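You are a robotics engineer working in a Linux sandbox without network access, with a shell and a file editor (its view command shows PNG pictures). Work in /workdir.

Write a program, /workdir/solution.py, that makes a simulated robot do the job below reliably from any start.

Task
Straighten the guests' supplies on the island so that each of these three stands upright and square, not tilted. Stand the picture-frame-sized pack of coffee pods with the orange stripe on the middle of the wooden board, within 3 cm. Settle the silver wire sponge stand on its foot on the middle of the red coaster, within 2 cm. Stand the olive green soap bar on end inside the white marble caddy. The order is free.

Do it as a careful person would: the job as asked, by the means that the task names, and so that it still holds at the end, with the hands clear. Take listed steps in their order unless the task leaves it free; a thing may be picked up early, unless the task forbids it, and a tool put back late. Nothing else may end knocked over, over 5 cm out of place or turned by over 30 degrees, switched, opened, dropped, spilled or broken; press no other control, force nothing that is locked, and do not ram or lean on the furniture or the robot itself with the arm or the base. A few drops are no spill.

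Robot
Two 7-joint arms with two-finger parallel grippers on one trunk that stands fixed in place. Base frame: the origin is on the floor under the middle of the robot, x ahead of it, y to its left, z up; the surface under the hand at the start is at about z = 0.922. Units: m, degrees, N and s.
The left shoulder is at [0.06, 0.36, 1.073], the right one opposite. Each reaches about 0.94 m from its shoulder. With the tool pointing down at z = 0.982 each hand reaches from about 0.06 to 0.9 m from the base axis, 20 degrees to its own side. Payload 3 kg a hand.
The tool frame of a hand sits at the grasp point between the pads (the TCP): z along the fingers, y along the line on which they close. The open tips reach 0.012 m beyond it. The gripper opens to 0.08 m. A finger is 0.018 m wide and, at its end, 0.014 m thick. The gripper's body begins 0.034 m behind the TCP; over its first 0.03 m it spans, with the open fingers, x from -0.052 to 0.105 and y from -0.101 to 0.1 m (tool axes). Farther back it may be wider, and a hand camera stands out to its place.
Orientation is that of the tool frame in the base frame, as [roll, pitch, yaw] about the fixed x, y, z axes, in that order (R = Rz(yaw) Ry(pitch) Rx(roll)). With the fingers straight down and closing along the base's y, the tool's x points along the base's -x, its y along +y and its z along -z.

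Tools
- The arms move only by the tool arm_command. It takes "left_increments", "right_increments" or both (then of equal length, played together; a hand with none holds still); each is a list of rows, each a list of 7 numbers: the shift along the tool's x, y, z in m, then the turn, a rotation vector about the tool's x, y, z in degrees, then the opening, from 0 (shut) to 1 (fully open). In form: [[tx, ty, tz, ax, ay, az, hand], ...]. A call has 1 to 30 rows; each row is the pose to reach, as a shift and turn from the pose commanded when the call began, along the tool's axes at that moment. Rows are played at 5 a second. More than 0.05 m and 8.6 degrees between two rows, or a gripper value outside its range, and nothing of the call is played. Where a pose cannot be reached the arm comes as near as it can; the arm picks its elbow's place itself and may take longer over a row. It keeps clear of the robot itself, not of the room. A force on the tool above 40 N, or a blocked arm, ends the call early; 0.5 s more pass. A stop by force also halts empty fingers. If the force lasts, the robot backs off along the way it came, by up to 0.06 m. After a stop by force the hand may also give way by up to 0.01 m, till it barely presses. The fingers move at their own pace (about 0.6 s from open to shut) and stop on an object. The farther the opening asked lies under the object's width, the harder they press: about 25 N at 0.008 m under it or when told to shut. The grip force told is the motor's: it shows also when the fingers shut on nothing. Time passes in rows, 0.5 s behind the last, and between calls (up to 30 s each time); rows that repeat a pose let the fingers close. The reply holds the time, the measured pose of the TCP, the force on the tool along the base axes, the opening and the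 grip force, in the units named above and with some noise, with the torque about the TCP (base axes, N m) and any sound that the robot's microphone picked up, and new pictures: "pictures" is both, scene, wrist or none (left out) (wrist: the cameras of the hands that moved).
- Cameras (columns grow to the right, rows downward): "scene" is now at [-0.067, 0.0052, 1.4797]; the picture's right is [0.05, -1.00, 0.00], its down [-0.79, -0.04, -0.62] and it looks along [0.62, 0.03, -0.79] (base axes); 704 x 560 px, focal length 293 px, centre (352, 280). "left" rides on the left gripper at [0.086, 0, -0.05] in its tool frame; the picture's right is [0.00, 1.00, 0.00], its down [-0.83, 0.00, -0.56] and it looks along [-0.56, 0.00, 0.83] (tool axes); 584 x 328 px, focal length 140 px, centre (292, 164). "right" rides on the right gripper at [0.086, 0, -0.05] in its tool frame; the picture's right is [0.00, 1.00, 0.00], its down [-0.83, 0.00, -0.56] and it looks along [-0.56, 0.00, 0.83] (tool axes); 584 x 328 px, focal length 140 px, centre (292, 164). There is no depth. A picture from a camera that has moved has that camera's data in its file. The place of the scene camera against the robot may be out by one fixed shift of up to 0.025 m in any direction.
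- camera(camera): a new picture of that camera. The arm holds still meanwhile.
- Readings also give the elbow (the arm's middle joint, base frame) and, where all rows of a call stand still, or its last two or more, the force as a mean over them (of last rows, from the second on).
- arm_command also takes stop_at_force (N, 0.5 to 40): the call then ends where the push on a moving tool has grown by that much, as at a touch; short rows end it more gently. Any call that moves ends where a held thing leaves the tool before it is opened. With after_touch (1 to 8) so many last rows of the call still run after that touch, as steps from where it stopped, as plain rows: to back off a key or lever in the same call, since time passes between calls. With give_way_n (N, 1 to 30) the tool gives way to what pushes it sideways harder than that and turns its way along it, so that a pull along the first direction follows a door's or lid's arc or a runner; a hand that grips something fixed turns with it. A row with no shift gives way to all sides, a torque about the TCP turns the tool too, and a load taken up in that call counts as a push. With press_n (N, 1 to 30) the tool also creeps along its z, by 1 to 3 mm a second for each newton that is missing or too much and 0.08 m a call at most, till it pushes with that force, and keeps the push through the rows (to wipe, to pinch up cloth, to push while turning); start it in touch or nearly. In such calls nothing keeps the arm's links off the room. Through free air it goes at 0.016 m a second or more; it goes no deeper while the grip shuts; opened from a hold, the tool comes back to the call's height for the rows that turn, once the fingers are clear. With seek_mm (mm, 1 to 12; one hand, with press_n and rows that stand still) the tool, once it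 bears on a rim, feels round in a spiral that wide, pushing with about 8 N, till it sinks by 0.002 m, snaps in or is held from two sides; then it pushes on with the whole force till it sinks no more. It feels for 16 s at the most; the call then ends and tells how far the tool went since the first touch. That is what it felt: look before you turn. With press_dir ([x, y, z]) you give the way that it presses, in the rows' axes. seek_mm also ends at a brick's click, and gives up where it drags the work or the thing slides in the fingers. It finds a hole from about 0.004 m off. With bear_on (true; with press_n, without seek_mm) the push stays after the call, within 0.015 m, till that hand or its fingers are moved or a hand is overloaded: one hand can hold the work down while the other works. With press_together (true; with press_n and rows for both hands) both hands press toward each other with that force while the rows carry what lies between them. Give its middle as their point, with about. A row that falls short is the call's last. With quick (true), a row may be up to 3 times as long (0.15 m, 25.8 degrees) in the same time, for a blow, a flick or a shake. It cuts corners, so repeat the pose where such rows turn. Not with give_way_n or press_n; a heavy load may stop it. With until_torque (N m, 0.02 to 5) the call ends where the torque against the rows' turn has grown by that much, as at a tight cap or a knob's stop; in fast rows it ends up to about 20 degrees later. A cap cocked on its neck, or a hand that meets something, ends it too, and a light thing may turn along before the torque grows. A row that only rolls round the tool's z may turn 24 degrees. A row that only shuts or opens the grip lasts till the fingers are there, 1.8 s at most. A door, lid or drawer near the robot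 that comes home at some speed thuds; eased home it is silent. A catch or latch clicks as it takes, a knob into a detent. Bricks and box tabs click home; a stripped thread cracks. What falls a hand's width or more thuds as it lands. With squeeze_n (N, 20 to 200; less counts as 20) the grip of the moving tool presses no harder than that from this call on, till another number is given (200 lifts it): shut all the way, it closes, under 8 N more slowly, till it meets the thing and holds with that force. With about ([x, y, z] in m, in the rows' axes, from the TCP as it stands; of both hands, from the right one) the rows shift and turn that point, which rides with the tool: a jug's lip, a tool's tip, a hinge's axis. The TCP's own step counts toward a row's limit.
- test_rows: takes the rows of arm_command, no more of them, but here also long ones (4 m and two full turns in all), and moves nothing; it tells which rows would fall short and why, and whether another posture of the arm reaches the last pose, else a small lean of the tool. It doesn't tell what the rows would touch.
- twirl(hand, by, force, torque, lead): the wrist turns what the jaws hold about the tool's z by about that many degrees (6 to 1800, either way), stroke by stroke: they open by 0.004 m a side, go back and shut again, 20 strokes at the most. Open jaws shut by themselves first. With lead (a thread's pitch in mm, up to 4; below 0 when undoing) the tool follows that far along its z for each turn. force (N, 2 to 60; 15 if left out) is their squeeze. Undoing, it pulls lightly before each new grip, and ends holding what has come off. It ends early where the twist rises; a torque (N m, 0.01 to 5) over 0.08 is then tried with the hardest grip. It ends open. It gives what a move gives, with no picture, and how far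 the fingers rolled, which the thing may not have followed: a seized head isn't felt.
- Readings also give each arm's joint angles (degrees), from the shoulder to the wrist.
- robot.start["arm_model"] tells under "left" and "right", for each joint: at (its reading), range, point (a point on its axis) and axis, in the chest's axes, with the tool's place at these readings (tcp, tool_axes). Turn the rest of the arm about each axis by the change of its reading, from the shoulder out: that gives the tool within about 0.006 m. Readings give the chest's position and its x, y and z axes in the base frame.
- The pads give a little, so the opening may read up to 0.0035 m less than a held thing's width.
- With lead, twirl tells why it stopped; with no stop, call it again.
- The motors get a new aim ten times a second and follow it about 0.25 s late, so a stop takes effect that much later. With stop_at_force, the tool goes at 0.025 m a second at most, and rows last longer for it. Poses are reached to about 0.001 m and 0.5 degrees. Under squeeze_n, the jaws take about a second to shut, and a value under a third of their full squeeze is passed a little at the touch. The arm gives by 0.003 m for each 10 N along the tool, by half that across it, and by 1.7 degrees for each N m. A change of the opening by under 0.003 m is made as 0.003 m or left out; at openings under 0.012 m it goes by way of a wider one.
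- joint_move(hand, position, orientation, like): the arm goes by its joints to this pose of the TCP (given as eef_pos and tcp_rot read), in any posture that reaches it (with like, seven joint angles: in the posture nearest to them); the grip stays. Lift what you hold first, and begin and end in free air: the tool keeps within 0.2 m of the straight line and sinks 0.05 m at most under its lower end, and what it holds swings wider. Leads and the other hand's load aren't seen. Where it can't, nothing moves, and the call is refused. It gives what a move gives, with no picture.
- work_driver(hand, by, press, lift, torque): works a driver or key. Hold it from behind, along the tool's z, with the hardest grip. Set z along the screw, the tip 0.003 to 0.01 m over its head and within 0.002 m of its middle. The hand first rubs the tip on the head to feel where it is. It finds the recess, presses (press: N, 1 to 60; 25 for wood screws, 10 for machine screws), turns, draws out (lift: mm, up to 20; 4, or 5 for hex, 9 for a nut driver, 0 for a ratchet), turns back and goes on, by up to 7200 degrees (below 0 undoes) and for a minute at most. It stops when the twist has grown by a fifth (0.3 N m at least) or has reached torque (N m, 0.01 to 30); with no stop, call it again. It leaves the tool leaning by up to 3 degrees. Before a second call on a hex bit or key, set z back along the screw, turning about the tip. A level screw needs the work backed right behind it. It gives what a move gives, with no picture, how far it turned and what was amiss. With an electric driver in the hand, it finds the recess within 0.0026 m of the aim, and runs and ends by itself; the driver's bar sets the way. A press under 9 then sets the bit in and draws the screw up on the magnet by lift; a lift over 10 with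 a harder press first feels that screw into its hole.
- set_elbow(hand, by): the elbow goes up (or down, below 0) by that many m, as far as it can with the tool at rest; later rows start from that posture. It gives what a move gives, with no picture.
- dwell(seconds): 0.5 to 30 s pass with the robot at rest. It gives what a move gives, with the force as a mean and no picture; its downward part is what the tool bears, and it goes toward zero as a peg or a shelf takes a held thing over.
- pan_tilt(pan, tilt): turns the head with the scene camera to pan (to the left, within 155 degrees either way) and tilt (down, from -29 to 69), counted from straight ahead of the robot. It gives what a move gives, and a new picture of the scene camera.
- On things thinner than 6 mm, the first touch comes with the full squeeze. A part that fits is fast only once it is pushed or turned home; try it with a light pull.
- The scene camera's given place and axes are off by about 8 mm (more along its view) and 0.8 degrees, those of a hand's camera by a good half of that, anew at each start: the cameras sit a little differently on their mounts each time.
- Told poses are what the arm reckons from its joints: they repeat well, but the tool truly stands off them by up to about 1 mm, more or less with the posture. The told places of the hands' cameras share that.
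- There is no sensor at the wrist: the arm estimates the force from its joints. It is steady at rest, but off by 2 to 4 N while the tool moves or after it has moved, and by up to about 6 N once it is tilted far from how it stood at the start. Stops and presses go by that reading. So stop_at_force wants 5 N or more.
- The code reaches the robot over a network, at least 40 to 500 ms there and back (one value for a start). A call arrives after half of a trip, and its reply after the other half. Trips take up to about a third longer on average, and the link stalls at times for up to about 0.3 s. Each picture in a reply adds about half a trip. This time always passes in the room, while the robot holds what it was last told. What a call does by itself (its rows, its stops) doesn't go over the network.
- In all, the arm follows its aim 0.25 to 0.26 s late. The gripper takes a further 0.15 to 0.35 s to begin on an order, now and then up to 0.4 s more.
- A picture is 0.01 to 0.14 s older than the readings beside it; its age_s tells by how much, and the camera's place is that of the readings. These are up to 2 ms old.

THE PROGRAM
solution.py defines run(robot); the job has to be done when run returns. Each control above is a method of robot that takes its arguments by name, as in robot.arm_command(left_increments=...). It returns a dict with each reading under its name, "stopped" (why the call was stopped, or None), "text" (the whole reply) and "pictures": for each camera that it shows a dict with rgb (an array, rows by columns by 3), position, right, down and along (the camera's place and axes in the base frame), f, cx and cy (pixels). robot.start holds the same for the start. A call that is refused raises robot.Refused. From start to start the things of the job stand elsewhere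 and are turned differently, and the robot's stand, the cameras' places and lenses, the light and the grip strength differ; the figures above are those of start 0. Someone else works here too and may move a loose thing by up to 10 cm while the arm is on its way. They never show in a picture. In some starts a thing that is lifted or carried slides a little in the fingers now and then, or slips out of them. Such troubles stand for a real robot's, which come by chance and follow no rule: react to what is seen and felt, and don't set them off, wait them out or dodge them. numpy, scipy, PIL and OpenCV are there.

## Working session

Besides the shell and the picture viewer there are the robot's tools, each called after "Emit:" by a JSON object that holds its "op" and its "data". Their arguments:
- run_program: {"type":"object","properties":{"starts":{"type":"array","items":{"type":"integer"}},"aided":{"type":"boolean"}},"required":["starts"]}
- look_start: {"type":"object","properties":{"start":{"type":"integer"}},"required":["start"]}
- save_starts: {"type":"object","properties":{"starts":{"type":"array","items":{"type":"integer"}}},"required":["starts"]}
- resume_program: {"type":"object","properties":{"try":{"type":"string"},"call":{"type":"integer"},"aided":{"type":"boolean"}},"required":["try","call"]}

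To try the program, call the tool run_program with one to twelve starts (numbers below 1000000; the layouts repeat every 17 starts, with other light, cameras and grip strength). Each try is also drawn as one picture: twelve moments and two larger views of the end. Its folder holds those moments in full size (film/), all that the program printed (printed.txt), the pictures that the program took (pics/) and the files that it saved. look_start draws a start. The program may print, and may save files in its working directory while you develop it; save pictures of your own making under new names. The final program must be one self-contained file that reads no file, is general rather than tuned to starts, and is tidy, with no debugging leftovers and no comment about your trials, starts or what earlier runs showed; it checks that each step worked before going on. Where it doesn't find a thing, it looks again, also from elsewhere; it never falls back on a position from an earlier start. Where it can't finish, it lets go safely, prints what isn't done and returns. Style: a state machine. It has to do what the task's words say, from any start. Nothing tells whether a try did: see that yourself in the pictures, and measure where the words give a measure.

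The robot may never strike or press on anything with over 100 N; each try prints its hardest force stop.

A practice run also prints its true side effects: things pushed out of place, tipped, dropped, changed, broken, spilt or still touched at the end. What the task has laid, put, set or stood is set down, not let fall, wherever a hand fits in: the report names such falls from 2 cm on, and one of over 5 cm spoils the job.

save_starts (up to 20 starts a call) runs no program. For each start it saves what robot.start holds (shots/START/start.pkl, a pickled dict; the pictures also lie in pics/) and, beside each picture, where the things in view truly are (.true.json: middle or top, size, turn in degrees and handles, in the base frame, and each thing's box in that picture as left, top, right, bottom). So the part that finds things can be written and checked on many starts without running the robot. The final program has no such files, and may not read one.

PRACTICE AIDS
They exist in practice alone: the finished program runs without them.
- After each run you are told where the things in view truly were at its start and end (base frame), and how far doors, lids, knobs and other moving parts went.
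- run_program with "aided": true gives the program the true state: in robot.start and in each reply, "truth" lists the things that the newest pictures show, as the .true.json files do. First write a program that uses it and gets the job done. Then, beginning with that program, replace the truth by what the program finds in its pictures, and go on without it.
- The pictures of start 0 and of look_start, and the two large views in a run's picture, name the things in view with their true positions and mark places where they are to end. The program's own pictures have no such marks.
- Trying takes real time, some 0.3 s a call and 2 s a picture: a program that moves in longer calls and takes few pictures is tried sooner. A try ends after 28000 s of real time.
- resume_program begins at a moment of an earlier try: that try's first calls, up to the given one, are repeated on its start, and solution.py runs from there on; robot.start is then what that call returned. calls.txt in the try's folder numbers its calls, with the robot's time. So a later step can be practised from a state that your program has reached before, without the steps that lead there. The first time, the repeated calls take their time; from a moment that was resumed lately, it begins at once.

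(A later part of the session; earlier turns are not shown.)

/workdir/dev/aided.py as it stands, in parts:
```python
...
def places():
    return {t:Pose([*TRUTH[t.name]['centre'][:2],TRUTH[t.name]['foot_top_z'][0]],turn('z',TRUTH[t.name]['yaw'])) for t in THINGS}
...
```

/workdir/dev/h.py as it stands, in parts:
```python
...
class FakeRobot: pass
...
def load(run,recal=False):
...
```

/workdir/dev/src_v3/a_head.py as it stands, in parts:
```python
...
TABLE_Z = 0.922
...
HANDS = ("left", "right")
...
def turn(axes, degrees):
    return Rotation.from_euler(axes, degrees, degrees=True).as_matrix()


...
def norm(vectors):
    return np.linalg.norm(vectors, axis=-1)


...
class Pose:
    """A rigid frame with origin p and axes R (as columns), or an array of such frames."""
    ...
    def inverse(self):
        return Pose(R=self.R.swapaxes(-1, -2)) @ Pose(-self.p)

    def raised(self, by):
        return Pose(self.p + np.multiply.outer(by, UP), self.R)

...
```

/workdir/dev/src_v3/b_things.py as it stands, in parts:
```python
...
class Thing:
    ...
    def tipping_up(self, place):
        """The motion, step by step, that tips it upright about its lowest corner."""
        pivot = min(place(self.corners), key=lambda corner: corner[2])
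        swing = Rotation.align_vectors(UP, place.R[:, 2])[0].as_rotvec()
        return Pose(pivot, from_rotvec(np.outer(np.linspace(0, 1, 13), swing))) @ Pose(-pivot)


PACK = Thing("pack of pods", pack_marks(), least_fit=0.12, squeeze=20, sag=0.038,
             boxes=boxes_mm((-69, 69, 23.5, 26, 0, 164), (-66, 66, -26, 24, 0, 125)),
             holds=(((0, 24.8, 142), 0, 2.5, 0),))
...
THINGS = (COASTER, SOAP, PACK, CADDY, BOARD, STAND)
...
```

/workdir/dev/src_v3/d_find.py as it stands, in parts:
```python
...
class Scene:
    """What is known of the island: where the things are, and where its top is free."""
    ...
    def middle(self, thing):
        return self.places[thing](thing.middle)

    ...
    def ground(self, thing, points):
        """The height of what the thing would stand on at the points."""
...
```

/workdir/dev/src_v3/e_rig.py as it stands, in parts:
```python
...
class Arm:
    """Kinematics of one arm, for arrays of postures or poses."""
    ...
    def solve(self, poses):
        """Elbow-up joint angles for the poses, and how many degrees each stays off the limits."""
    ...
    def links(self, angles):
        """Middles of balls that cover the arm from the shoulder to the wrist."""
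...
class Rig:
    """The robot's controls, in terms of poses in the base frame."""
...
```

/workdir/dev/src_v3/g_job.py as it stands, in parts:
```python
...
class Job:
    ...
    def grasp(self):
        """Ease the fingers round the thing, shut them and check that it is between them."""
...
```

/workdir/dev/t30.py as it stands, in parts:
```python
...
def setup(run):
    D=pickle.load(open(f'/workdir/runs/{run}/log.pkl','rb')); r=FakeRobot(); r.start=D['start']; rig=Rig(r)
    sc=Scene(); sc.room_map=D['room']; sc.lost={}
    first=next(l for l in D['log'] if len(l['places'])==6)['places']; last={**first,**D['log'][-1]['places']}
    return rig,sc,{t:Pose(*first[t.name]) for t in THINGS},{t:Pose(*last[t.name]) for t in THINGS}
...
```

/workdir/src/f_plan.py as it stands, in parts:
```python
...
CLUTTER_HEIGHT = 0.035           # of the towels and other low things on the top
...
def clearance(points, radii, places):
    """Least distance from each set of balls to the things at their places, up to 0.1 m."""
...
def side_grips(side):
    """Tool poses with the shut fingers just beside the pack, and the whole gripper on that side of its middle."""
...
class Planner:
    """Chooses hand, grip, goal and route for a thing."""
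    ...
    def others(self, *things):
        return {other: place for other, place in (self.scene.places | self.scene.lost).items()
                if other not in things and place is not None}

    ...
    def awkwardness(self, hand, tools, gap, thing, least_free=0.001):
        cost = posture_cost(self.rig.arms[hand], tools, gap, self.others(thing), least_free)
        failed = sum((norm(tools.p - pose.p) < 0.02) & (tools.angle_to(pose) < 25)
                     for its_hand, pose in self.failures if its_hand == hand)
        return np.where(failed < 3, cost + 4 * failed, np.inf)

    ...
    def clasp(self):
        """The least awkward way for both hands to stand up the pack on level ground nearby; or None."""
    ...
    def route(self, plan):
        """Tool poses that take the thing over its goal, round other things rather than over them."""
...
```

```bash
cd /workdir && cat src/d_find.py; cat dev/t30.py dev/t31.py dev/t37.py dev/topple.py dev/build.sh dev/trace.py
```

```text
# ------------------------------------------------------------------------------ finding things

ANY_WAY = np.eye(6)              # shifts along x, y, z and turns about them
ON_THE_LEVEL = ANY_WAY[[0, 1, 5]]
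SLIDES = np.array([0.008, 0.003, 0.008, 0.12, 0.25, 0.06])      # how far a held thing may go in each way
SEARCH_STEP = 0.016
WHOLE_TOP = grid(np.arange(0.12, 0.88, SEARCH_STEP), np.arange(-0.45, 0.6, SEARCH_STEP), [TABLE_Z])


def bulk_of(places):
    return [(*point, 0.008) for thing, place in places.items() for point in place(thing.bulk)]


@dataclass
class Fit:
    pose: Pose
    score: float
    sight: float                 # how many views' worth of marks were in sight


class Search:
    """Rates and improves guesses at the pose of one thing in some views."""

    def __init__(self, thing, views, places):
        self.thing, self.views = thing, views
        self.others = {other: place for other, place in places.items() if other is not thing}
        self.covers = [view.cover(bulk_of(self.others)) for view in views]
        self.random = np.random.default_rng(0)

    def rate_in(self, view, cover, poses, parents, slack, marks):
        """For each pose: the evidence on the marks in sight, and their weight."""
        points, directions = marks[:, :3], marks[:, 3:6]
        seen = view.pose.inverse() @ poses
        projection = np.float32(view.lens @ np.dstack([seen.R, seen.p]))
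        u, v, depth = (projection[:, k, :3] @ points.T + projection[:, k, 3:] for k in range(3))
        depth = np.maximum(depth, 1e-4)
        u, v = u / depth, v / depth
        eyes = parents.inverse()(view.pose.p)
        weight = mark_weights(marks, eyes)
        weight *= (cv2.remap(cover, u, v, cv2.INTER_NEAREST) > depth) & (depth > 0.02)

        lines = np.float32(np.dstack([seen.R, np.cross(seen.p[..., None], seen.R, axis=1)]))
        moments = np.hstack([np.cross(points, directions), directions]).T
        angle = cv2.phase(lines[:, 0] @ moments, lines[:, 1] @ moments)
        direction = (angle * (DIRECTIONS / np.pi) + 0.5).astype(np.uint8) % DIRECTIONS
        channel = np.where(marks[:, 14] < 0, direction, marks[:, 14] + DIRECTIONS)
        pixels = slack * view.lens[0, 0] / np.maximum(seen(self.thing.middle)[:, 2:], 0.05)
        scale = np.float32(0.5 ** np.clip(np.rint(np.log2(pixels)), 0, LEVELS - 1))
        evidence = cv2.remap(view.evidence, u * scale + np.floor(2 * view.width * (1 - scale)),
                             v * scale + channel * view.height, cv2.INTER_LINEAR)
        gain, weight = ((evidence - np.float32(80)) * weight).sum(1) / 100, weight.clip(0)
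        sharpness = ramp(view.lens[0, 0] * MM / norm(eyes - self.thing.middle), 0.15, 0.38)
        return sharpness * [gain - weight @ marks[:, 17], weight.sum(1)]

    def tally(self, poses, slack, count=None, parents=None):
        marks, parents = self.thing.marks[:count], parents or poses
        return np.hstack([sum(self.rate_in(view, cover, poses[k:k + 2000], parents[k:k + 2000], slack, marks)
                              for view, cover in zip(self.views, self.covers))
                          for k in range(0, len(poses), 2000)]) / len(marks)

    def rate(self, poses, slack, **options):
        return self.tally(poses, slack, **options)[0]

    def distinct(self, poses, slack, count):
        """The best poses, leaving out each that is much like a better one."""
        overlap = ramp(clearance(poses(self.thing.corners), 0, self.others), -slack - 0.002, -slack - 0.006)
        poses, chosen = poses[np.argsort(overlap - self.rate(poses, slack))], []
        while len(poses) and len(chosen) < count:
            chosen.append(poses[0])
            poses = poses[(norm(poses(self.thing.middle) - poses[0](self.thing.middle)) > 0.015)
                          | (poses.angle_to(poses[0]) > 18)]
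        return Pose.join(chosen)

    def improve(self, poses, freedom, slack, rounds=3, tries=40):
        """Climb from each pose, by shifts and turns in the span of the rows of freedom."""
        middle, size = self.thing.middle, norm(self.thing.marks[:, :3].std(0))
        for shrink in 0.7 ** np.arange(rounds):
            steps = self.random.normal(0, slack * shrink, (tries // 2, len(freedom))) @ freedom
            steps = np.r_[steps, -steps]

            def stepped(starts, by):
                R = from_rotvec(by[:, 3:] / size) @ starts.R
                return self.thing.unsunk(Pose(starts(middle) + by[:, :3] - R @ middle, R))

            parents = poses[np.repeat(np.arange(len(poses)), tries)]
            scores = self.rate(stepped(parents, np.tile(steps, (len(poses), 1))), slack, parents=parents)
            scores = scores.reshape(len(poses), tries)
            poses = stepped(poses, steps[np.argsort(-scores)[:, :tries // 8]].mean(1))
        return poses

    def best(self, guesses, freedom, slack=0.008):
        """The best pose near any of the guesses, and its score."""
        guesses = guesses[np.argsort(-self.rate(guesses, slack, count=70))[:600 + len(guesses) // 30]]
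        poses = self.distinct(guesses, slack, 16)
        for finer, count in ((0.006, 5), (0.003, 2), (0.0015, 1)):
            poses = self.improve(poses, freedom, finer)
            poses = self.distinct(poses, finer / 2, count)
        return self.fit(poses[0])

    def leaning(self, pose, count=8000):
        """The best fit in any attitude at about the place of a pose."""
        middle = self.thing.middle
        for swing, shift in ((2.0, 0.012), (0.3, 0.006), (0.12, 0.003)):
            axes = from_rotvec(self.random.normal(0, swing, (count, 3))) @ pose.R
            guesses = Pose(pose(middle) + self.random.normal(0, shift, (count, 3)) - axes @ middle, axes)
            fits = self.best(self.thing.unsunk(guesses), ANY_WAY, slack=0.003 + shift / 3), self.fit(pose)
            pose = max(fits, key=lambda fit: fit.score).pose
        return self.fit(pose)

    def fit(self, pose):
        return Fit(pose, *self.tally(Pose.join([pose]), 0.0015)[:, 0])

    def convincing(self, fit, doubt=1.0):
        return fit.score > doubt * self.thing.least_fit * max(fit.sight, len(self.views) / 2 - 0.75)


def around(point, radius, step=SEARCH_STEP):
    """Spots on the top near a point."""
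    line = step * np.arange(-round(radius / step), round(radius / step) + 1)
    offsets = grid(line, line, [0])
    return (*point[:2], TABLE_Z) + offsets[norm(offsets) < radius + step / 2]


class Scene:
    """What is known of the island: where the things are, and where its top is free."""

    def __init__(self):
        self.places = {}
        self.lost = dict.fromkeys(THINGS)           # with the pose in which each was last known
        self.steady = set()                         # things that were lost to sight but had not moved
        self.room_map = None

    def middle(self, thing):
        return self.places[thing](thing.middle)

    def lose(self, thing):
        self.lost[thing] = self.places.pop(thing)

    def has_left(self, thing, place):
        return thing in self.lost or norm(self.places[thing](thing.corners) - place(thing.corners)).max() > 0.012

    def chart(self, views):
        """Note how far each spot of the top is from its edge and from the clutter on it."""
        shows, wood = np.sum([view.from_above(bulk_of(self.places))[1:] for view in views], 0)
        bare = wood > 0.3 * shows
        for thing, place in self.places.items():
            outline = [(thing.corners.min(0) - UP, thing.corners.max(0))]
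            bare |= box_distance(place.inverse()(TOP), outline) < 0.025
        self.room_map = CELL * ndimage.distance_transform_edt(ndimage.binary_closing(bare, iterations=3))

    def room(self, points):
        cells = (points - TOP[0, 0])[..., :2] / CELL
        return ndimage.map_coordinates(self.room_map, np.moveaxis(cells, -1, 0), order=0)

    def island(self):
        """Spots all over the charted top."""
        inland = WHOLE_TOP[self.room(WHOLE_TOP) > self.room_map.max() / 2]
        return WHOLE_TOP[norm(WHOLE_TOP[:, None] - inland).min(1) < self.room_map.max() / 2 + 0.03]

    def ground(self, thing, points):
        """The height of what the thing would stand on at the points."""
        heights = np.zeros(np.shape(points)[:-1])
        for support, _ in TASKS.values():
            if thing in TASKS and support in self.places:
                size = support.boxes[0, 1]
                inside = (abs(self.places[support].inverse()(points)) < size)[..., :2].all(-1)
                heights = np.maximum(heights, inside * size[2])
        return TABLE_Z + heights

    def guesses(self, thing, spots, rests):
        """The thing with its middle over each spot, at rest in each way and turned all round."""
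        poses = []
        for rest in rests:
            axes = turn("z", np.arange(0, thing.period, 15)[:, None]) @ rest
            sheet = Pose.join([Pose(spots[:, None] - axes @ thing.middle, axes)])
            low = sheet.p[:, 2] + (thing.corners @ rest[2]).min()
            poses.append(sheet.raised(self.ground(thing, sheet(thing.middle)) - low))
        return Pose.join(poses)

    def find(self, thing, views, spots, fallen, doubt=1.0):
        """Search the spots for a lost thing; if it may have fallen, also as it would lie or lean."""
        search = Search(thing, views, self.places)
        guesses = self.guesses(thing, spots, thing.rests() if fallen else [np.eye(3)])
        fit = search.best(guesses, ON_THE_LEVEL)
        if fallen:
            free = search.leaning(search.best(guesses, ANY_WAY).pose)
            slight = abs(free.pose.R[2]) @ abs(fit.pose.R[2]) > 0.99
            fit = free if free.score > (1.3 if slight else 1.08) * fit.score + 0.01 * fit.sight else fit
        if search.convincing(fit, doubt):
            self.places[thing] = self.same_way_up(thing, fit.pose, self.lost.pop(thing))

    @staticmethod
    def same_way_up(thing, pose, before):
        """The soap's ends look alike: its foot is the lower one, or the one that it has toppled from."""
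        if thing is not SOAP:
            return pose
        both = Pose.join([pose, pose @ SOAP_TURNED_OVER])
        return both[np.argmin(both.tilt if before is None or both.tilt.min() < 50 else norm(both.p - before.p))]

    def follow(self, views, things, focus=None):
        """Check that the things are where they were, and follow or lose those that are not."""
        for thing in [thing for thing in things if thing in self.places]:
            search, place = Search(thing, views, self.places), self.places[thing]
            old = search.fit(place)
            if old.sight < 0.7 and thing is not focus:
                continue
            near = search.best(Pose.join([place]), ON_THE_LEVEL)
            far = search.best(self.guesses(thing, around(self.middle(thing), 0.12), [place.R]), ON_THE_LEVEL)
            if far.score > 1.2 * near.score + 0.03 and far.score * max(near.sight, 0.7) > near.score * far.sight:
                new, seen = far, search.convincing(far) and (far.sight > 1.3 or thing is focus)
            else:
                new, seen = near, search.convincing(near, doubt=0.5)
            if not seen and thing not in self.steady:
                self.lose(thing)
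            elif seen and old.score + 0.05 < (0.95 if thing is focus else 0.75) * new.score:
                self.places[thing] = new.pose

    def follow_in_hand(self, views, thing, tool, askew):
        """Correct the place of a held thing if it has slid or swung; False if it is not seen there."""
        search, place = Search(thing, views, self.places), self.places[thing]
        free = range(6) if askew else [0, 2, 4]
        freedom = np.kron(np.eye(2), tool.R.T)[free]
        slides = search.random.normal(0, SLIDES[free], (6000, len(free))) @ freedom
        swung = Pose(tool.p + slides[:, :3], from_rotvec(slides[:, 3:])) @ Pose(place.p - tool.p, place.R)
        old = search.fit(place)
        new = search.best(swung.raised(search.random.uniform(-0.03, 0, len(swung))), freedom, slack=0.004)
        if search.convincing(new) and new.score > 1.15 * old.score + 0.01 * old.sight:
            self.places[thing] = new.pose
        return search.convincing(new) or search.convincing(old, doubt=0.5)
exec(open('/workdir/dev/h.py').read())
def setup(run):
    D=pickle.load(open(f'/workdir/runs/{run}/log.pkl','rb')); r=FakeRobot(); r.start=D['start']; rig=Rig(r)
    sc=Scene(); sc.room_map=D['room']; sc.lost={}
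    first=next(l for l in D['log'] if len(l['places'])==6)['places']; last={**first,**D['log'][-1]['places']}
    return rig,sc,{t:Pose(*first[t.name]) for t in THINGS},{t:Pose(*last[t.name]) for t in THINGS}
def desc(p,sc): return None if p is None else '%s w%.0f lean%.0f cost%.1f final%d goal tilt%.0f over%d'%(p.hand,p.width*1e3,180-p.grasp.tilt,p.cost,p.final,p.goal.tilt,p.start.angle_to(sc.places[p.thing])>90)
if __name__=='__main__':
    rig,sc,A,B=setup('019_start2053'); pl=Planner(rig,sc)
    R=turn('z',111)@turn('x',-90); soap=Pose(np.array([.375,.143,.936])-R@SOAP.middle,R); print(soap.p)
    for st in (A,B):
        sc.places={**B,STAND:st[STAND],SOAP:soap}; t=time.time(); print(desc(pl.plan(SOAP),sc),time.time()-t)
import sys
src=open('/workdir/dev/t30.py').read().split("if __name__")[0]
if sys.argv[1]=='old':
    exec(open('/workdir/dev/h.py').read().replace('/workdir/src/','/workdir/dev/src_v2/')); exec(open('/workdir/dev/src_v2/g_job.py').read()); exec(src.split('\n',1)[1])
else: exec(src); exec(open('/workdir/src/g_job.py').read())
T={'so':SOAP,'sp':STAND,'pa':PACK}[sys.argv[2]]; N=int(sys.argv[3])
runs={}
for f in sorted(glob.glob('/workdir/runs/0[01]*/log.pkl')):
    d=f.split('/')[-2]
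    if int(d[:3])>=7 and d[:3]!='015': runs[int(d.split('start')[1])%17]=d
tot=Counter()
ONLY=eval(sys.argv[4]) if len(sys.argv)>4 else None
for lay,run in sorted(runs.items()):
    if ONLY and lay not in ONLY: continue
    rig,sc,A,B=setup(run); rng=np.random.default_rng(lay)
    def job(places,placed):
        j=Job.__new__(Job); j.rig,j.scene=rig,sc; sc.places=dict(places); j.planner=Planner(rig,sc); j.placed=set(placed); j.approaches,j.searches=Counter(),Counter(); j.reviewed=True; return j
    j=job(A,())
    while j.choose() is State.APPROACH and not (j.plan.thing is T and j.plan.final):
        sc.places[j.plan.thing]=j.plan.goal
        if j.plan.final: j.placed.add(j.plan.thing)
    base,placed=dict(sc.places),set(j.placed); ends=np.array([j.plan.start.p,sc.places[TASKS[T][0]].p]); out=[]
    for n in range(N):
        while True:
            rests=[r for r in T.rests() if abs(r[2,2])<.7 and (T is not PACK or abs(r[2,0])>.9)]
            R=turn('z',rng.uniform(0,360))@rests[rng.integers(len(rests))]
            m=ends[0]+rng.uniform()*(ends[1]-ends[0])+rng.normal(0,.05,3); P=Pose(m-R@T.middle,R); P=P.raised(TABLE_Z-P(T.corners)[:,2].min())
            if clearance(P(T.skin),0,{k:v for k,v in base.items() if k is not T})>.001 and sc.room(P(T.corners)).min()>0: break
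        if isinstance(ONLY,dict) and ONLY[lay]!=n: continue
        j=job({**base,T:P},placed); s=''
        if isinstance(ONLY,dict): print({k.name:(v.p[:2].round(2).tolist(),round(float(v.yaw))) for k,v in sc.places.items()})
        while j.choose() is State.APPROACH and len(s)<6 and 'lll' not in s:
            p=j.plan; j.approaches[p.thing]+=1
            s+='o' if p.thing is not T else 'X' if p.start.angle_to(sc.places[T])>90 else 'F' if p.final else 'l' if p.goal.tilt>30 else 'u'
            if isinstance(ONLY,dict): print(desc(p,sc),p.start(T.middle).round(2),p.start.R[:,2].round(2),p.goal(T.middle).round(2),p.goal.R[:,2].round(2))
            sc.places[p.thing]=p.goal
            if p.final: j.placed.add(p.thing)
        ok=len(j.placed)==3; out.append(s+'!'*(not ok)); tot['fail' if not ok else 'over' if 'X' in s else 'ok']+=1
    print(lay,*out,end=' | ',flush=True)
print(tot)
exec(open('/workdir/dev/h.py').read())
rng=np.random.default_rng(1); n=ok=0
print(len(side_grips(1)))
for run in RUNS[int(sys.argv[1])::2]:
    D=pickle.load(open(f'/workdir/runs/{run}/log.pkl','rb')); V,rig=load(run); vs=[v for v in V if v.tag=='survey']
    sc=Scene(); sc.places=dict(vs[-1].truth); sc.lost={}; sc.chart(vs); pl=Planner(rig,sc); P0=sc.places[PACK]
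    plan=pl.plan(PACK); R=pl.route(plan)@plan.grasp.inverse(); out=[]
    for share in (.2,.55,1):
        for s in (1,-1):
            P=R[int(share*(len(R)-1))]; P=Pose((*P.p[:2],TABLE_Z),P.R)
            e=np.array([0,s*.026,0]); L=P@Pose(e,turn('x',-s*90))@Pose(-e)
            L=L.raised(sc.ground(PACK,L(np.array([[0,0,.065]])))[0]-TABLE_Z)
            if clearance(L(PACK.skin),0,pl.others(PACK))<-.001 or sc.room(L(np.array([[0,0,.065]])))[0]<=0: out.append('.'); continue
            sc.places[PACK]=L; t=time.time(); c=pl.clasp(); n+=1
            if c is None: out.append('NO(%d %.2f %.2f y%.0f)'%(s,*L(PACK.middle)[:2],P.yaw)); continue
            ok+=1; Ls=[]; rooms=[]
            for h in HANDS:
                a,room=rig.arms[h].solve(c.track@c.grips[h]); Ls.append(rig.arms[h].links(a)); rooms.append(room.min())
            d=norm(Ls[0][:,:,None]-Ls[1][:,None]).min()-2*Arm.LINK_RADIUS
            out.append('%s d%.0f r%.0f'%('BF'[s<0],d*1e3,min(rooms)))
    print(run[9:],out,'%.1fs'%(time.time()-t))
print(ok,n)

import os
START=int((os.getcwd()+' start0').split('start')[1].split()[0])
DROPS=[(STAND,(.35,.6)[START//4%2],*[('x',30),('y',-30),('x',-30),('y',30)][START%4])]
_due=Job.is_due
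Job.is_due=lambda self,t: t is STAND and _due(self,t)
Job.review=lambda self: setattr(self,'reviewed',True) or State.CHOOSE
Job.finish=lambda self: State.DONE
_carry=Job.carry
def carry(self):
    plan,rig=self.plan,self.rig
    for d in DROPS:
        if d[0] is plan.thing:
            DROPS.remove(d); R=self.route[:max(3,round(d[1]*len(self.route)))]
            rig.play({plan.hand:R},step=.018,degrees=5)
            if not self.holds(): return State.RECOVER
            P=self.scene.places[plan.thing]
            rig.move(plan.hand,(P@Pose(R=turn(d[2],d[3]))@plan.grasp).raised(-.015))
            T=rig.pose(plan.hand); rig.set_gap(plan.hand,.08)
            rig.move(plan.hand,T.backed(.07))
            rig.set_gap(plan.hand,0); TRAIL.append('!DROP'); log('DROP',d[1:])
            return State.RECOVER
    return _carry(self)
Job.carry=carry
cd /workdir; cat src/[a-g]_*.py "$@" > solution.py; python -c "import solution"; wc -l solution.py


import pickle, time, traceback
LOG=[]; TRUTH={}; TAG=['survey']
NAMES={'pack of refillable pods':PACK,'wire sponge stand':STAND,'olive soap bar':SOAP,'wooden board':BOARD,'silicone coaster':COASTER,'marble caddy':CADDY}
def log(*a): print(*a,file=open('log.txt','a'))
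def _look(self,cameras=CAMERAS):
    out=[]
    for c in cameras:
        r=self.robot.camera(camera=c)
        for t in r.get('truth',[]):
            if t['name'] in NAMES: TRUTH[NAMES[t['name']].name]=t
        LOG.append(dict(camera=c,pic=r['pictures'][c],reading={k:v for k,v in self.reading.items() if k not in('pictures','truth')},tag=TAG[0],places={t.name:(p.p,p.R) for t,p in JOB.scene.places.items()}))
        out.append(View(c,r['pictures'][c],self))
    for l in LOG[-len(cameras):]: l['truth']=dict(TRUTH); l['group']=len(LOG)
    return out
Rig.look=_look
_play=Rig.play
def play(self,*a,**k):
    ok=_play(self,*a,**k)
    if not ok: log('   play:',(self.reading['stopped'] or '')[:90],[x[:170] for x in self.reading['text'].split('\n') if 'reach' in x or 'sound' in x.lower()])
    return ok
Rig.play=play
def fmt(t,p): return '%s(%.0f %.0f %.0f y%.0f t%.0f)'%(t.name[:4],*(p(t.middle)*1e3),p.yaw,p.tilt)
TRAIL=[]
def traced(name):
    f=getattr(Job,name)
    def g(self):
        TAG[0]=name; b=dict(self.scene.places); t0=time.process_time(); n=f(self); P=self.scene.places; p=self.plan
        ch=[fmt(t,P[t])+(' true%s y%s t%s'%(TRUTH[t.name]['centre'],TRUTH[t.name]['yaw'],TRUTH[t.name]['tilt']) if t.name in TRUTH else '') for t in P if b.get(t) is not P[t]]
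        log('%5.0f %s>%s v%d cpu%.1f'%(self.rig.reading['time_s'],name,n.name,len(LOG),time.process_time()-t0),*ch,*['LOST '+t.name for t in self.scene.lost],
            '%s %s w%.0f lean%.0f cost%.1f final%d %s'%(p.thing.name,p.hand,p.width*1e3,180-p.grasp.tilt,p.cost,p.final,fmt(p.thing,p.goal)) if p and name in('choose','aim') else '', 'gap%.1f d%.0f'%(1e3*self.rig.gap(p.hand),self.dangle.tilt) if p and self.carrying else '')
        if name=='choose' and n.name=='APPROACH': TRAIL.append(' '+p.thing.name[:2]+'~'*(not p.final))
        if name=='tip_up': TRAIL.append('T%.0f'%self.dangle.tilt)
        if name=='aim' and not p.final: TRAIL.append('-')
        if name=='recover' and n.name in('AIM','UNHOOK'): TRAIL.append('H')
        if n.name=='RECOVER': TRAIL.append('!'+name[:3])
        if name=='approach' and n.name=='CHOOSE': TRAIL.append('M')
        if name=='seek': TRAIL.append('?'+''.join('%s%.0f'%(t.name[:2],P[t].tilt) for t in P if t not in b))
        return n
    setattr(Job,name,g)
for s in State:
    if s.name!='DONE': traced(s.name.lower())
def run(robot):
    global JOB
    JOB=Job(robot)
    try: JOB.run()
    except Exception: log(traceback.format_exc()); print(traceback.format_exc()[-400:])
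    print(''.join(TRAIL))
    pickle.dump(dict(start={k:v for k,v in robot.start.items() if k!='pictures'},log=LOG,room=JOB.scene.room_map,mounts={k:(m.p,m.R) for k,m in JOB.rig.mounts.items()}),open('log.pkl','wb'))
```

```bash
cd /workdir && cat dev/h.py && cat > dev/t37.py <<'EOF'
import sys
exec(open('/workdir/dev/t30.py').read().split("if __name__")[0])
runs={}
for f in sorted(glob.glob('/workdir/runs/0[01]*/log.pkl')):
    d=f.split('/')[-2]
    if int(d[:3])>=7 and d[:3]!='015': runs[int(d.split('start')[1])%17]=d
n=ok=0
for lay,run in sorted(runs.items())[int(sys.argv[1])::2]:
    rig,sc,A,B=setup(run); sc.places=dict(A); pl=Planner(rig,sc)
    plan=pl.plan(PACK); R=pl.route(plan)@plan.grasp.inverse(); out=[]
    for share in (.2,.55,1):
        for s in (1,-1):
            P=R[int(share*(len(R)-1))]; P=Pose((*P.p[:2],TABLE_Z),P.R)
            e=np.array([0,s*.026,0]); L=P@Pose(e,turn('x',-s*90))@Pose(-e)
            L=L.raised(sc.ground(PACK,L(np.array([[0,0,.065]])))[0]-TABLE_Z)
            if clearance(L(PACK.skin),0,pl.others(PACK))<-.001 or sc.room(L(np.array([[0,0,.065]])))[0]<=0: out.append('.'); continue
            sc.places[PACK]=L; t=time.time(); c=pl.clasp(); n+=1
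            if c is None: out.append('NO(%d %.2f %.2f y%.0f)'%(s,*L(PACK.middle)[:2],P.yaw)); continue
            ok+=1; Ls=[]; rooms=[]
            for h in HANDS:
                a,room=rig.arms[h].solve(c.track@c.grips[h]); Ls.append(rig.arms[h].links(a)); rooms.append(room.min())
            d=norm(Ls[0][:,:,None]-Ls[1][:,None]).min()-2*Arm.LINK_RADIUS
            out.append('%s d%.0f r%.0f'%('BF'[s<0],d*1e3,min(rooms)))
    print(lay,*out,'%.1fs'%(time.time()-t),sep=' | ')
print(ok,n)
EOF
(OMP_NUM_THREADS=1 python dev/t37.py 0 > dev/o0.txt 2>&1 &) ; OMP_NUM_THREADS=1 python dev/t37.py 1 > dev/o1.txt 2>&1; sleep 20; cat dev/o0.txt dev/o1.txt
```

```text
import pickle,glob,os,sys,time
for f in sorted(glob.glob('/workdir/src/[a-f]_*.py')): exec(compile(open(f).read(),f,'exec'))
np.set_printoptions(suppress=True,linewidth=200)
class FakeRobot: pass
def tpose(t): return Pose([*t['centre'][:2],t['foot_top_z'][0]],turn('z',t['yaw']))
def load(run,recal=False):
    D=pickle.load(open(f'/workdir/runs/{run}/log.pkl','rb')); r=FakeRobot(); r.start=D['start']; rig=Rig(r); V=[]
    for l in D['log']:
        rig.reading=l['reading']; v=View(l['camera'],l['pic'],rig); v.tag=l['tag']; v.group=l['group']; v.reading=l['reading']
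        v.raw={t:l['truth'][t.name] for t in THINGS if t.name in l.get('truth',{})}
        v.truth={t:tpose(x) for t,x in v.raw.items() if x['tilt']<3}; V.append(v)
    f=f'/workdir/runs/{run}/mounts.pkl'
    if 'mounts' in D and not recal: rig.mounts.update({k:Pose(*m) for k,m in D['mounts'].items()})
    elif os.path.exists(f) and not recal: rig.mounts.update({k:Pose(*m) for k,m in pickle.load(open(f,'rb')).items()})
    else:
        t=time.time(); calibrate([v for v in V if v.tag=='survey'],rig.mounts); pickle.dump({k:(m.p,m.R) for k,m in rig.mounts.items()},open(f,'wb'))
        print(run,round(time.time()-t,1),[np.r_[m.p*1e3,Rotation.from_matrix(m.R).as_rotvec(degrees=True)].round(1).tolist() for m in rig.mounts.values()])
    return V,rig
RUNS=sorted(os.path.basename(d) for d in glob.glob('/workdir/runs/005_*'))
def visible(t,pose,v):
    e=np.r_[pose.inverse()(v.pose.p),1]; m=t.marks; a,b=m[:,6:10]@e>0,m[:,10:14]@e>0
    return np.where(a&b,m[:,16],np.where(a^b,m[:,15],0))
def crop(v,t,pose,size=300,others=(),draw=True):
    w=visible(t,pose,v); m=t.marks[(w!=0)&(t.marks[:,14]<0)]
    px,d=v.project(pose(t.corners)); lo,hi=px.min(0),px.max(0); c=(lo+hi)/2; s=size/min(max((hi-lo).max()*1.25,30),400)
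    A=np.array([[s,0,size/2-s*c[0]],[0,s,size/2-s*c[1]]],float); im=cv2.warpAffine(v.rgb,A,(size,size),flags=cv2.INTER_CUBIC)
    for P,col in [(pose,(0,255,0)),*[(o,(255,0,255)) for o in others]][:9*draw]:
        m=t.marks[(visible(t,P,v)!=0)&(t.marks[:,14]<0)]
        a=v.project(P(m[:,:3]-.002*m[:,3:6]))[0]*s+A[:,2]; b=v.project(P(m[:,:3]+.002*m[:,3:6]))[0]*s+A[:,2]
        for p,q in zip(a,b):
            if abs(np.r_[p,q]).max()<3000: cv2.line(im,tuple(np.rint(p).astype(int).tolist()),tuple(np.rint(q).astype(int).tolist()),col,1)
    return im
def sheet(ims,cols,f='/workdir/dev/a.png'):
    ims=list(ims); ims+=[np.zeros_like(ims[0])]*(-len(ims)%cols)
    cv2.imwrite(f,np.vstack([np.hstack(ims[i:i+cols]) for i in range(0,len(ims),cols)])[...,::-1])
0 | B d76 r10 | NO(-1 0.26 -0.02 y-90) | NO(1 0.61 -0.04 y-90) | . | NO(1 0.64 -0.18 y-90) | . | 5.2s
2 | . | NO(-1 0.37 0.03 y-90) | . | NO(-1 0.35 -0.08 y-90) | NO(1 0.53 -0.21 y-90) | . | 4.2s
4 | . | NO(-1 0.19 0.06 y-90) | . | . | NO(1 0.65 -0.26 y-92) | . | 5.5s
6 | . | NO(-1 0.37 0.18 y-89) | . | NO(-1 0.37 0.01 y-86) | NO(1 0.59 -0.18 y-84) | NO(-1 0.38 -0.20 y-84) | 0.1s
8 | NO(1 0.56 0.06 y-90) | NO(-1 0.35 0.06 y-90) | . | . | NO(1 0.87 -0.25 y-96) | NO(-1 0.65 -0.23 y-96) | 2.8s
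10 | . | NO(-1 0.40 0.02 y-90) | . | NO(-1 0.42 -0.07 y-110) | NO(1 0.71 -0.32 y-117) | NO(-1 0.51 -0.22 y-117) | 2.5s
12 | . | . | . | NO(-1 0.54 -0.15 y-78) | NO(1 0.80 -0.23 y-72) | NO(-1 0.59 -0.29 y-72) | 2.0s
14 | . | . | . | NO(-1 0.36 0.02 y-99) | NO(1 0.63 -0.15 y-103) | NO(-1 0.42 -0.11 y-103) | 3.1s
16 | . | . | . | F d139 r11 | NO(1 0.51 -0.18 y-62) | NO(-1 0.32 -0.29 y-62) | 1.5s
2 30
1 | . | . | . | NO(-1 0.37 0.01 y-86) | NO(1 0.66 -0.12 y-84) | NO(-1 0.45 -0.14 y-84) | 1.6s
3 | . | . | . | NO(-1 0.37 -0.07 y-86) | B d152 r35 | NO(-1 0.37 -0.27 y-85) | 1.1s
5 | NO(1 0.47 0.14 y-90) | NO(-1 0.25 0.14 y-90) | . | NO(-1 0.32 0.00 y-90) | NO(1 0.58 -0.21 y-90) | NO(-1 0.37 -0.21 y-90) | 3.5s
7 | . | . | NO(1 0.51 -0.04 y-88) | NO(-1 0.29 -0.05 y-88) | NO(1 0.54 -0.20 y-87) | NO(-1 0.33 -0.21 y-87) | 6.3s
9 | NO(1 0.39 0.28 y-90) | NO(-1 0.18 0.28 y-90) | . | NO(-1 0.16 0.07 y-89) | B d158 r20 | NO(-1 0.29 -0.14 y-88) | 2.5s
11 | . | . | . | . | NO(1 0.58 -0.16 y-79) | NO(-1 0.37 -0.20 y-79) | 2.5s
13 | . | NO(-1 0.41 0.07 y-95) | NO(1 0.63 -0.08 y-105) | NO(-1 0.42 -0.02 y-105) | NO(1 0.73 -0.22 y-113) | F d91 r10 | 1.8s
15 | . | NO(-1 0.23 0.23 y-90) | . | NO(-1 0.27 0.08 y-90) | NO(1 0.53 -0.11 y-90) | . | 4.4s
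3 30
```

```bash
cd /workdir && cat > dev/t38.py <<'EOF'
import sys
exec(open('/workdir/dev/t30.py').read().split("if __name__")[0])
runs={}
for f in sorted(glob.glob('/workdir/runs/0[01]*/log.pkl')):
    d=f.split('/')[-2]
    if int(d[:3])>=7 and d[:3]!='015': runs[int(d.split('start')[1])%17]=d
cases=[]
for lay,run in sorted(runs.items()):
    rig,sc,A,B=setup(run); sc.places=dict(A); pl=Planner(rig,sc)
    plan=pl.plan(PACK); R=pl.route(plan)@plan.grasp.inverse()
    for share in (.2,.55,1):
        for s in (1,-1):
            P=R[int(share*(len(R)-1))]; P=Pose((*P.p[:2],TABLE_Z),P.R)
            e=np.array([0,s*.026,0]); L=P@Pose(e,turn('x',-s*90))@Pose(-e)
            L=L.raised(sc.ground(PACK,L(np.array([[0,0,.065]])))[0]-TABLE_Z)
            if clearance(L(PACK.skin),0,pl.others(PACK))<-.001 or sc.room(L(np.array([[0,0,.065]])))[0]<=0: continue
            cases.append(dict(lay=lay,share=share,s=s,start=rig.robot.start,room=sc.room_map,places={t.name:(p.p,p.R) for t,p in {**A,PACK:L}.items()}))
pickle.dump(cases,open('/workdir/dev/flat.pkl','wb'))
EOF
python dev/t38.py; cat > dev/t39.py <<'EOF'
exec(open('/workdir/dev/h.py').read())
def cases():
    for c in pickle.load(open('/workdir/dev/flat.pkl','rb')):
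        r=FakeRobot(); r.start=c['start']; rig=Rig(r); sc=Scene(); sc.room_map=c['room']; sc.lost={}; sc.places={t:Pose(*c['places'][t.name]) for t in THINGS}
        yield c,rig,sc,Planner(rig,sc)
if __name__=='__main__':
  for c,rig,sc,pl in list(cases())[::2]:
    place=sc.places[PACK]; axes=(PACK.tipping_up(place)@place).R; m=sc.middle(PACK)
    aloft=Pose(m-axes@PACK.middle,axes); aloft=aloft.raised(TABLE_Z+CLUTTER_HEIGHT-aloft(PACK.corners)[...,2].min(-1))
    out=[]
    for hand,side in zip(HANDS,(1,-1)):
        g=side_grips(side*np.sign(place.R[1,0]))
        f=[np.isfinite(pl.awkwardness(hand,p@g,0,PACK)) for p in (place,aloft[6],aloft[-1])]
        k=[rig.arms[hand].solve(p@g)[1]>4 for p in (place,aloft[6],aloft[-1])]
        out.append('%s all%d reach %s all%d'%([int(x.sum()) for x in f],np.all(f,0).sum(),[int(x.sum()) for x in k],np.all(k,0).sum()))
    print(c['lay'],c['share'],c['s'],m[:2].round(2),*out,sep=' | ')
EOF
python dev/t39.py
```

```text
0 | 0.2 | 1 | [ 0.48 -0.02] | [12, 44, 40] all1 reach [73, 70, 60] all51 | [19, 25, 19] all0 reach [73, 70, 63] all52
0 | 0.55 | 1 | [ 0.61 -0.04] | [0, 30, 28] all0 reach [72, 68, 60] all46 | [22, 44, 40] all7 reach [74, 69, 64] all49
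1 | 0.55 | -1 | [0.37 0.01] | [0, 2, 10] all0 reach [16, 38, 57] all14 | [0, 34, 43] all0 reach [23, 36, 55] all17
1 | 1 | -1 | [ 0.45 -0.14] | [3, 27, 27] all0 reach [35, 64, 65] all26 | [20, 37, 46] all10 reach [59, 58, 71] all38
2 | 0.55 | -1 | [ 0.35 -0.08] | [15, 34, 42] all5 reach [33, 57, 65] all26 | [0, 13, 17] all0 reach [7, 27, 35] all3
3 | 0.55 | -1 | [ 0.37 -0.07] | [0, 20, 17] all0 reach [35, 64, 61] all23 | [0, 34, 34] all0 reach [22, 37, 49] all16
3 | 1 | -1 | [ 0.37 -0.27] | [10, 26, 30] all0 reach [50, 68, 67] all41 | [10, 28, 33] all0 reach [44, 32, 46] all10
4 | 1 | 1 | [ 0.65 -0.26] | [0, 28, 33] all0 reach [14, 36, 43] all7 | [16, 38, 34] all2 reach [56, 49, 59] all23
5 | 0.2 | -1 | [0.25 0.14] | [0, 10, 18] all0 reach [3, 10, 31] all0 | [0, 18, 27] all0 reach [52, 69, 64] all39
5 | 1 | 1 | [ 0.58 -0.21] | [0, 39, 36] all0 reach [58, 56, 57] all35 | [26, 43, 41] all9 reach [74, 66, 69] all51
6 | 0.2 | -1 | [0.37 0.18] | [0, 30, 29] all0 reach [18, 30, 42] all0 | [7, 28, 33] all2 reach [34, 67, 64] all25
6 | 1 | 1 | [ 0.59 -0.18] | [0, 25, 25] all0 reach [70, 66, 59] all48 | [21, 41, 38] all5 reach [70, 60, 68] all39
7 | 0.55 | 1 | [ 0.51 -0.04] | [3, 42, 31] all0 reach [72, 69, 56] all48 | [26, 46, 48] all12 reach [73, 70, 66] all55
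7 | 1 | 1 | [ 0.54 -0.2 ] | [1, 40, 40] all0 reach [71, 67, 61] all50 | [27, 43, 45] all10 reach [76, 67, 69] all55
8 | 0.2 | 1 | [0.56 0.06] | [19, 44, 45] all5 reach [75, 69, 65] all54 | [1, 35, 21] all0 reach [73, 70, 60] all50
8 | 1 | 1 | [ 0.87 -0.25] | [0, 0, 0] all0 reach [0, 0, 0] all0 | [0, 15, 27] all0 reach [0, 15, 37] all0
9 | 0.2 | 1 | [0.39 0.28] | [2, 34, 25] all0 reach [72, 68, 49] all41 | [0, 2, 4] all0 reach [68, 65, 67] all60
9 | 0.55 | -1 | [0.16 0.07] | [0, 0, 5] all0 reach [2, 0, 12] all0 | [7, 13, 17] all4 reach [35, 17, 28] all8
9 | 1 | -1 | [ 0.29 -0.14] | [12, 25, 31] all0 reach [53, 70, 68] all43 | [0, 19, 19] all0 reach [7, 19, 32] all0
10 | 0.55 | -1 | [ 0.42 -0.07] | [14, 38, 46] all4 reach [46, 56, 65] all33 | [0, 24, 21] all0 reach [16, 35, 47] all11
10 | 1 | -1 | [ 0.51 -0.22] | [6, 23, 31] all0 reach [55, 59, 46] all15 | [18, 35, 43] all6 reach [23, 39, 59] all18
11 | 1 | -1 | [ 0.37 -0.2 ] | [2, 22, 21] all0 reach [53, 68, 65] all43 | [10, 29, 36] all0 reach [39, 29, 49] all10
12 | 1 | 1 | [ 0.8  -0.23] | [0, 7, 11] all0 reach [0, 16, 36] all0 | [0, 8, 20] all0 reach [0, 14, 38] all0
13 | 0.2 | -1 | [0.41 0.07] | [11, 35, 44] all4 reach [40, 41, 63] all22 | [3, 29, 33] all0 reach [33, 58, 62] all29
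13 | 0.55 | -1 | [ 0.42 -0.02] | [14, 37, 43] all3 reach [46, 56, 65] all34 | [0, 24, 23] all0 reach [26, 53, 61] all20
13 | 1 | -1 | [ 0.53 -0.14] | [2, 34, 31] all0 reach [61, 67, 50] all31 | [11, 32, 34] all3 reach [22, 39, 61] all15
14 | 1 | 1 | [ 0.63 -0.15] | [0, 18, 25] all0 reach [20, 37, 40] all7 | [26, 44, 44] all9 reach [74, 71, 65] all54
15 | 0.2 | -1 | [0.23 0.23] | [0, 10, 18] all0 reach [24, 17, 32] all0 | [1, 26, 34] all1 reach [55, 67, 63] all45
15 | 1 | 1 | [ 0.53 -0.11] | [0, 42, 40] all0 reach [72, 70, 56] all48 | [28, 44, 46] all10 reach [73, 68, 69] all54
16 | 1 | 1 | [ 0.51 -0.18] | [0, 14, 8] all0 reach [66, 62, 63] all55 | [18, 39, 39] all5 reach [69, 64, 73] all48
```

```bash
cd /workdir && ls runs | sed 's/_start.*//' | sort | uniq -c | tr '\n' ' '; echo; grep -l -E "pack\([^)]*\) true\[[^]]*\] y[-0-9.]+ t([3-9][0-9]|1[0-9][0-9])" runs/*/log.txt; ls runs/029_start3067 | head -20; cat dev/drops.py | head -30
```

```text
      1 002       1 003       4 004      12 005       4 006       8 007       6 008      10 009      12 010      12 011       5 012       6 013       4 014       1 015       9 016       8 017       1 018       1 019       1 020       6 021       3 022       6 023       2 024       1 025       1 026       1 027       1 028       9 029       1 030       1 031 
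runs/007_start41/log.txt
calls.txt
film
film.png
pics
printed.txt
solution.py
import sys,glob,re,cv2,numpy as np
rows=[]
for d in sorted(glob.glob('runs/'+sys.argv[1])):
    s=''.join(l.split()[3][0] for l in open(d+'/calls.txt'))
    pics=[p for p in sorted(glob.glob(d+'/pics/*.png')) if '/000_' not in p]; calls=[i for i,c in enumerate(s) if c in 'pc']; at=dict(zip(calls,pics))
    for m in list(re.finditer(r'(?<=a)cca+cca+ccc',s))[1:-1]:
        before=max(i for i in calls if i<m.start()); ims=[]
        if m.end()-1 not in at: print(d,'no picture',len(pics),len(calls)); continue
        for k in (before,m.end()-1):
            im=cv2.imread(at[k])[90:390,150:550].copy(); cv2.putText(im,f'{d[14:]} call {k+1}',(3,14),0,.5,(0,255,255),1); ims.append(im)
        rows.append(np.vstack(ims))
cv2.imwrite('dev/a.png',np.hstack(rows))
```

```bash
cd /workdir && cp src/f_plan.py dev/f_plan_clasp.py && cp dev/src_v3/f_plan.py src/f_plan.py && sh dev/build.sh && cmp solution.py dev/final_v3.py && echo same
```

```text
1563 solution.py
same
```

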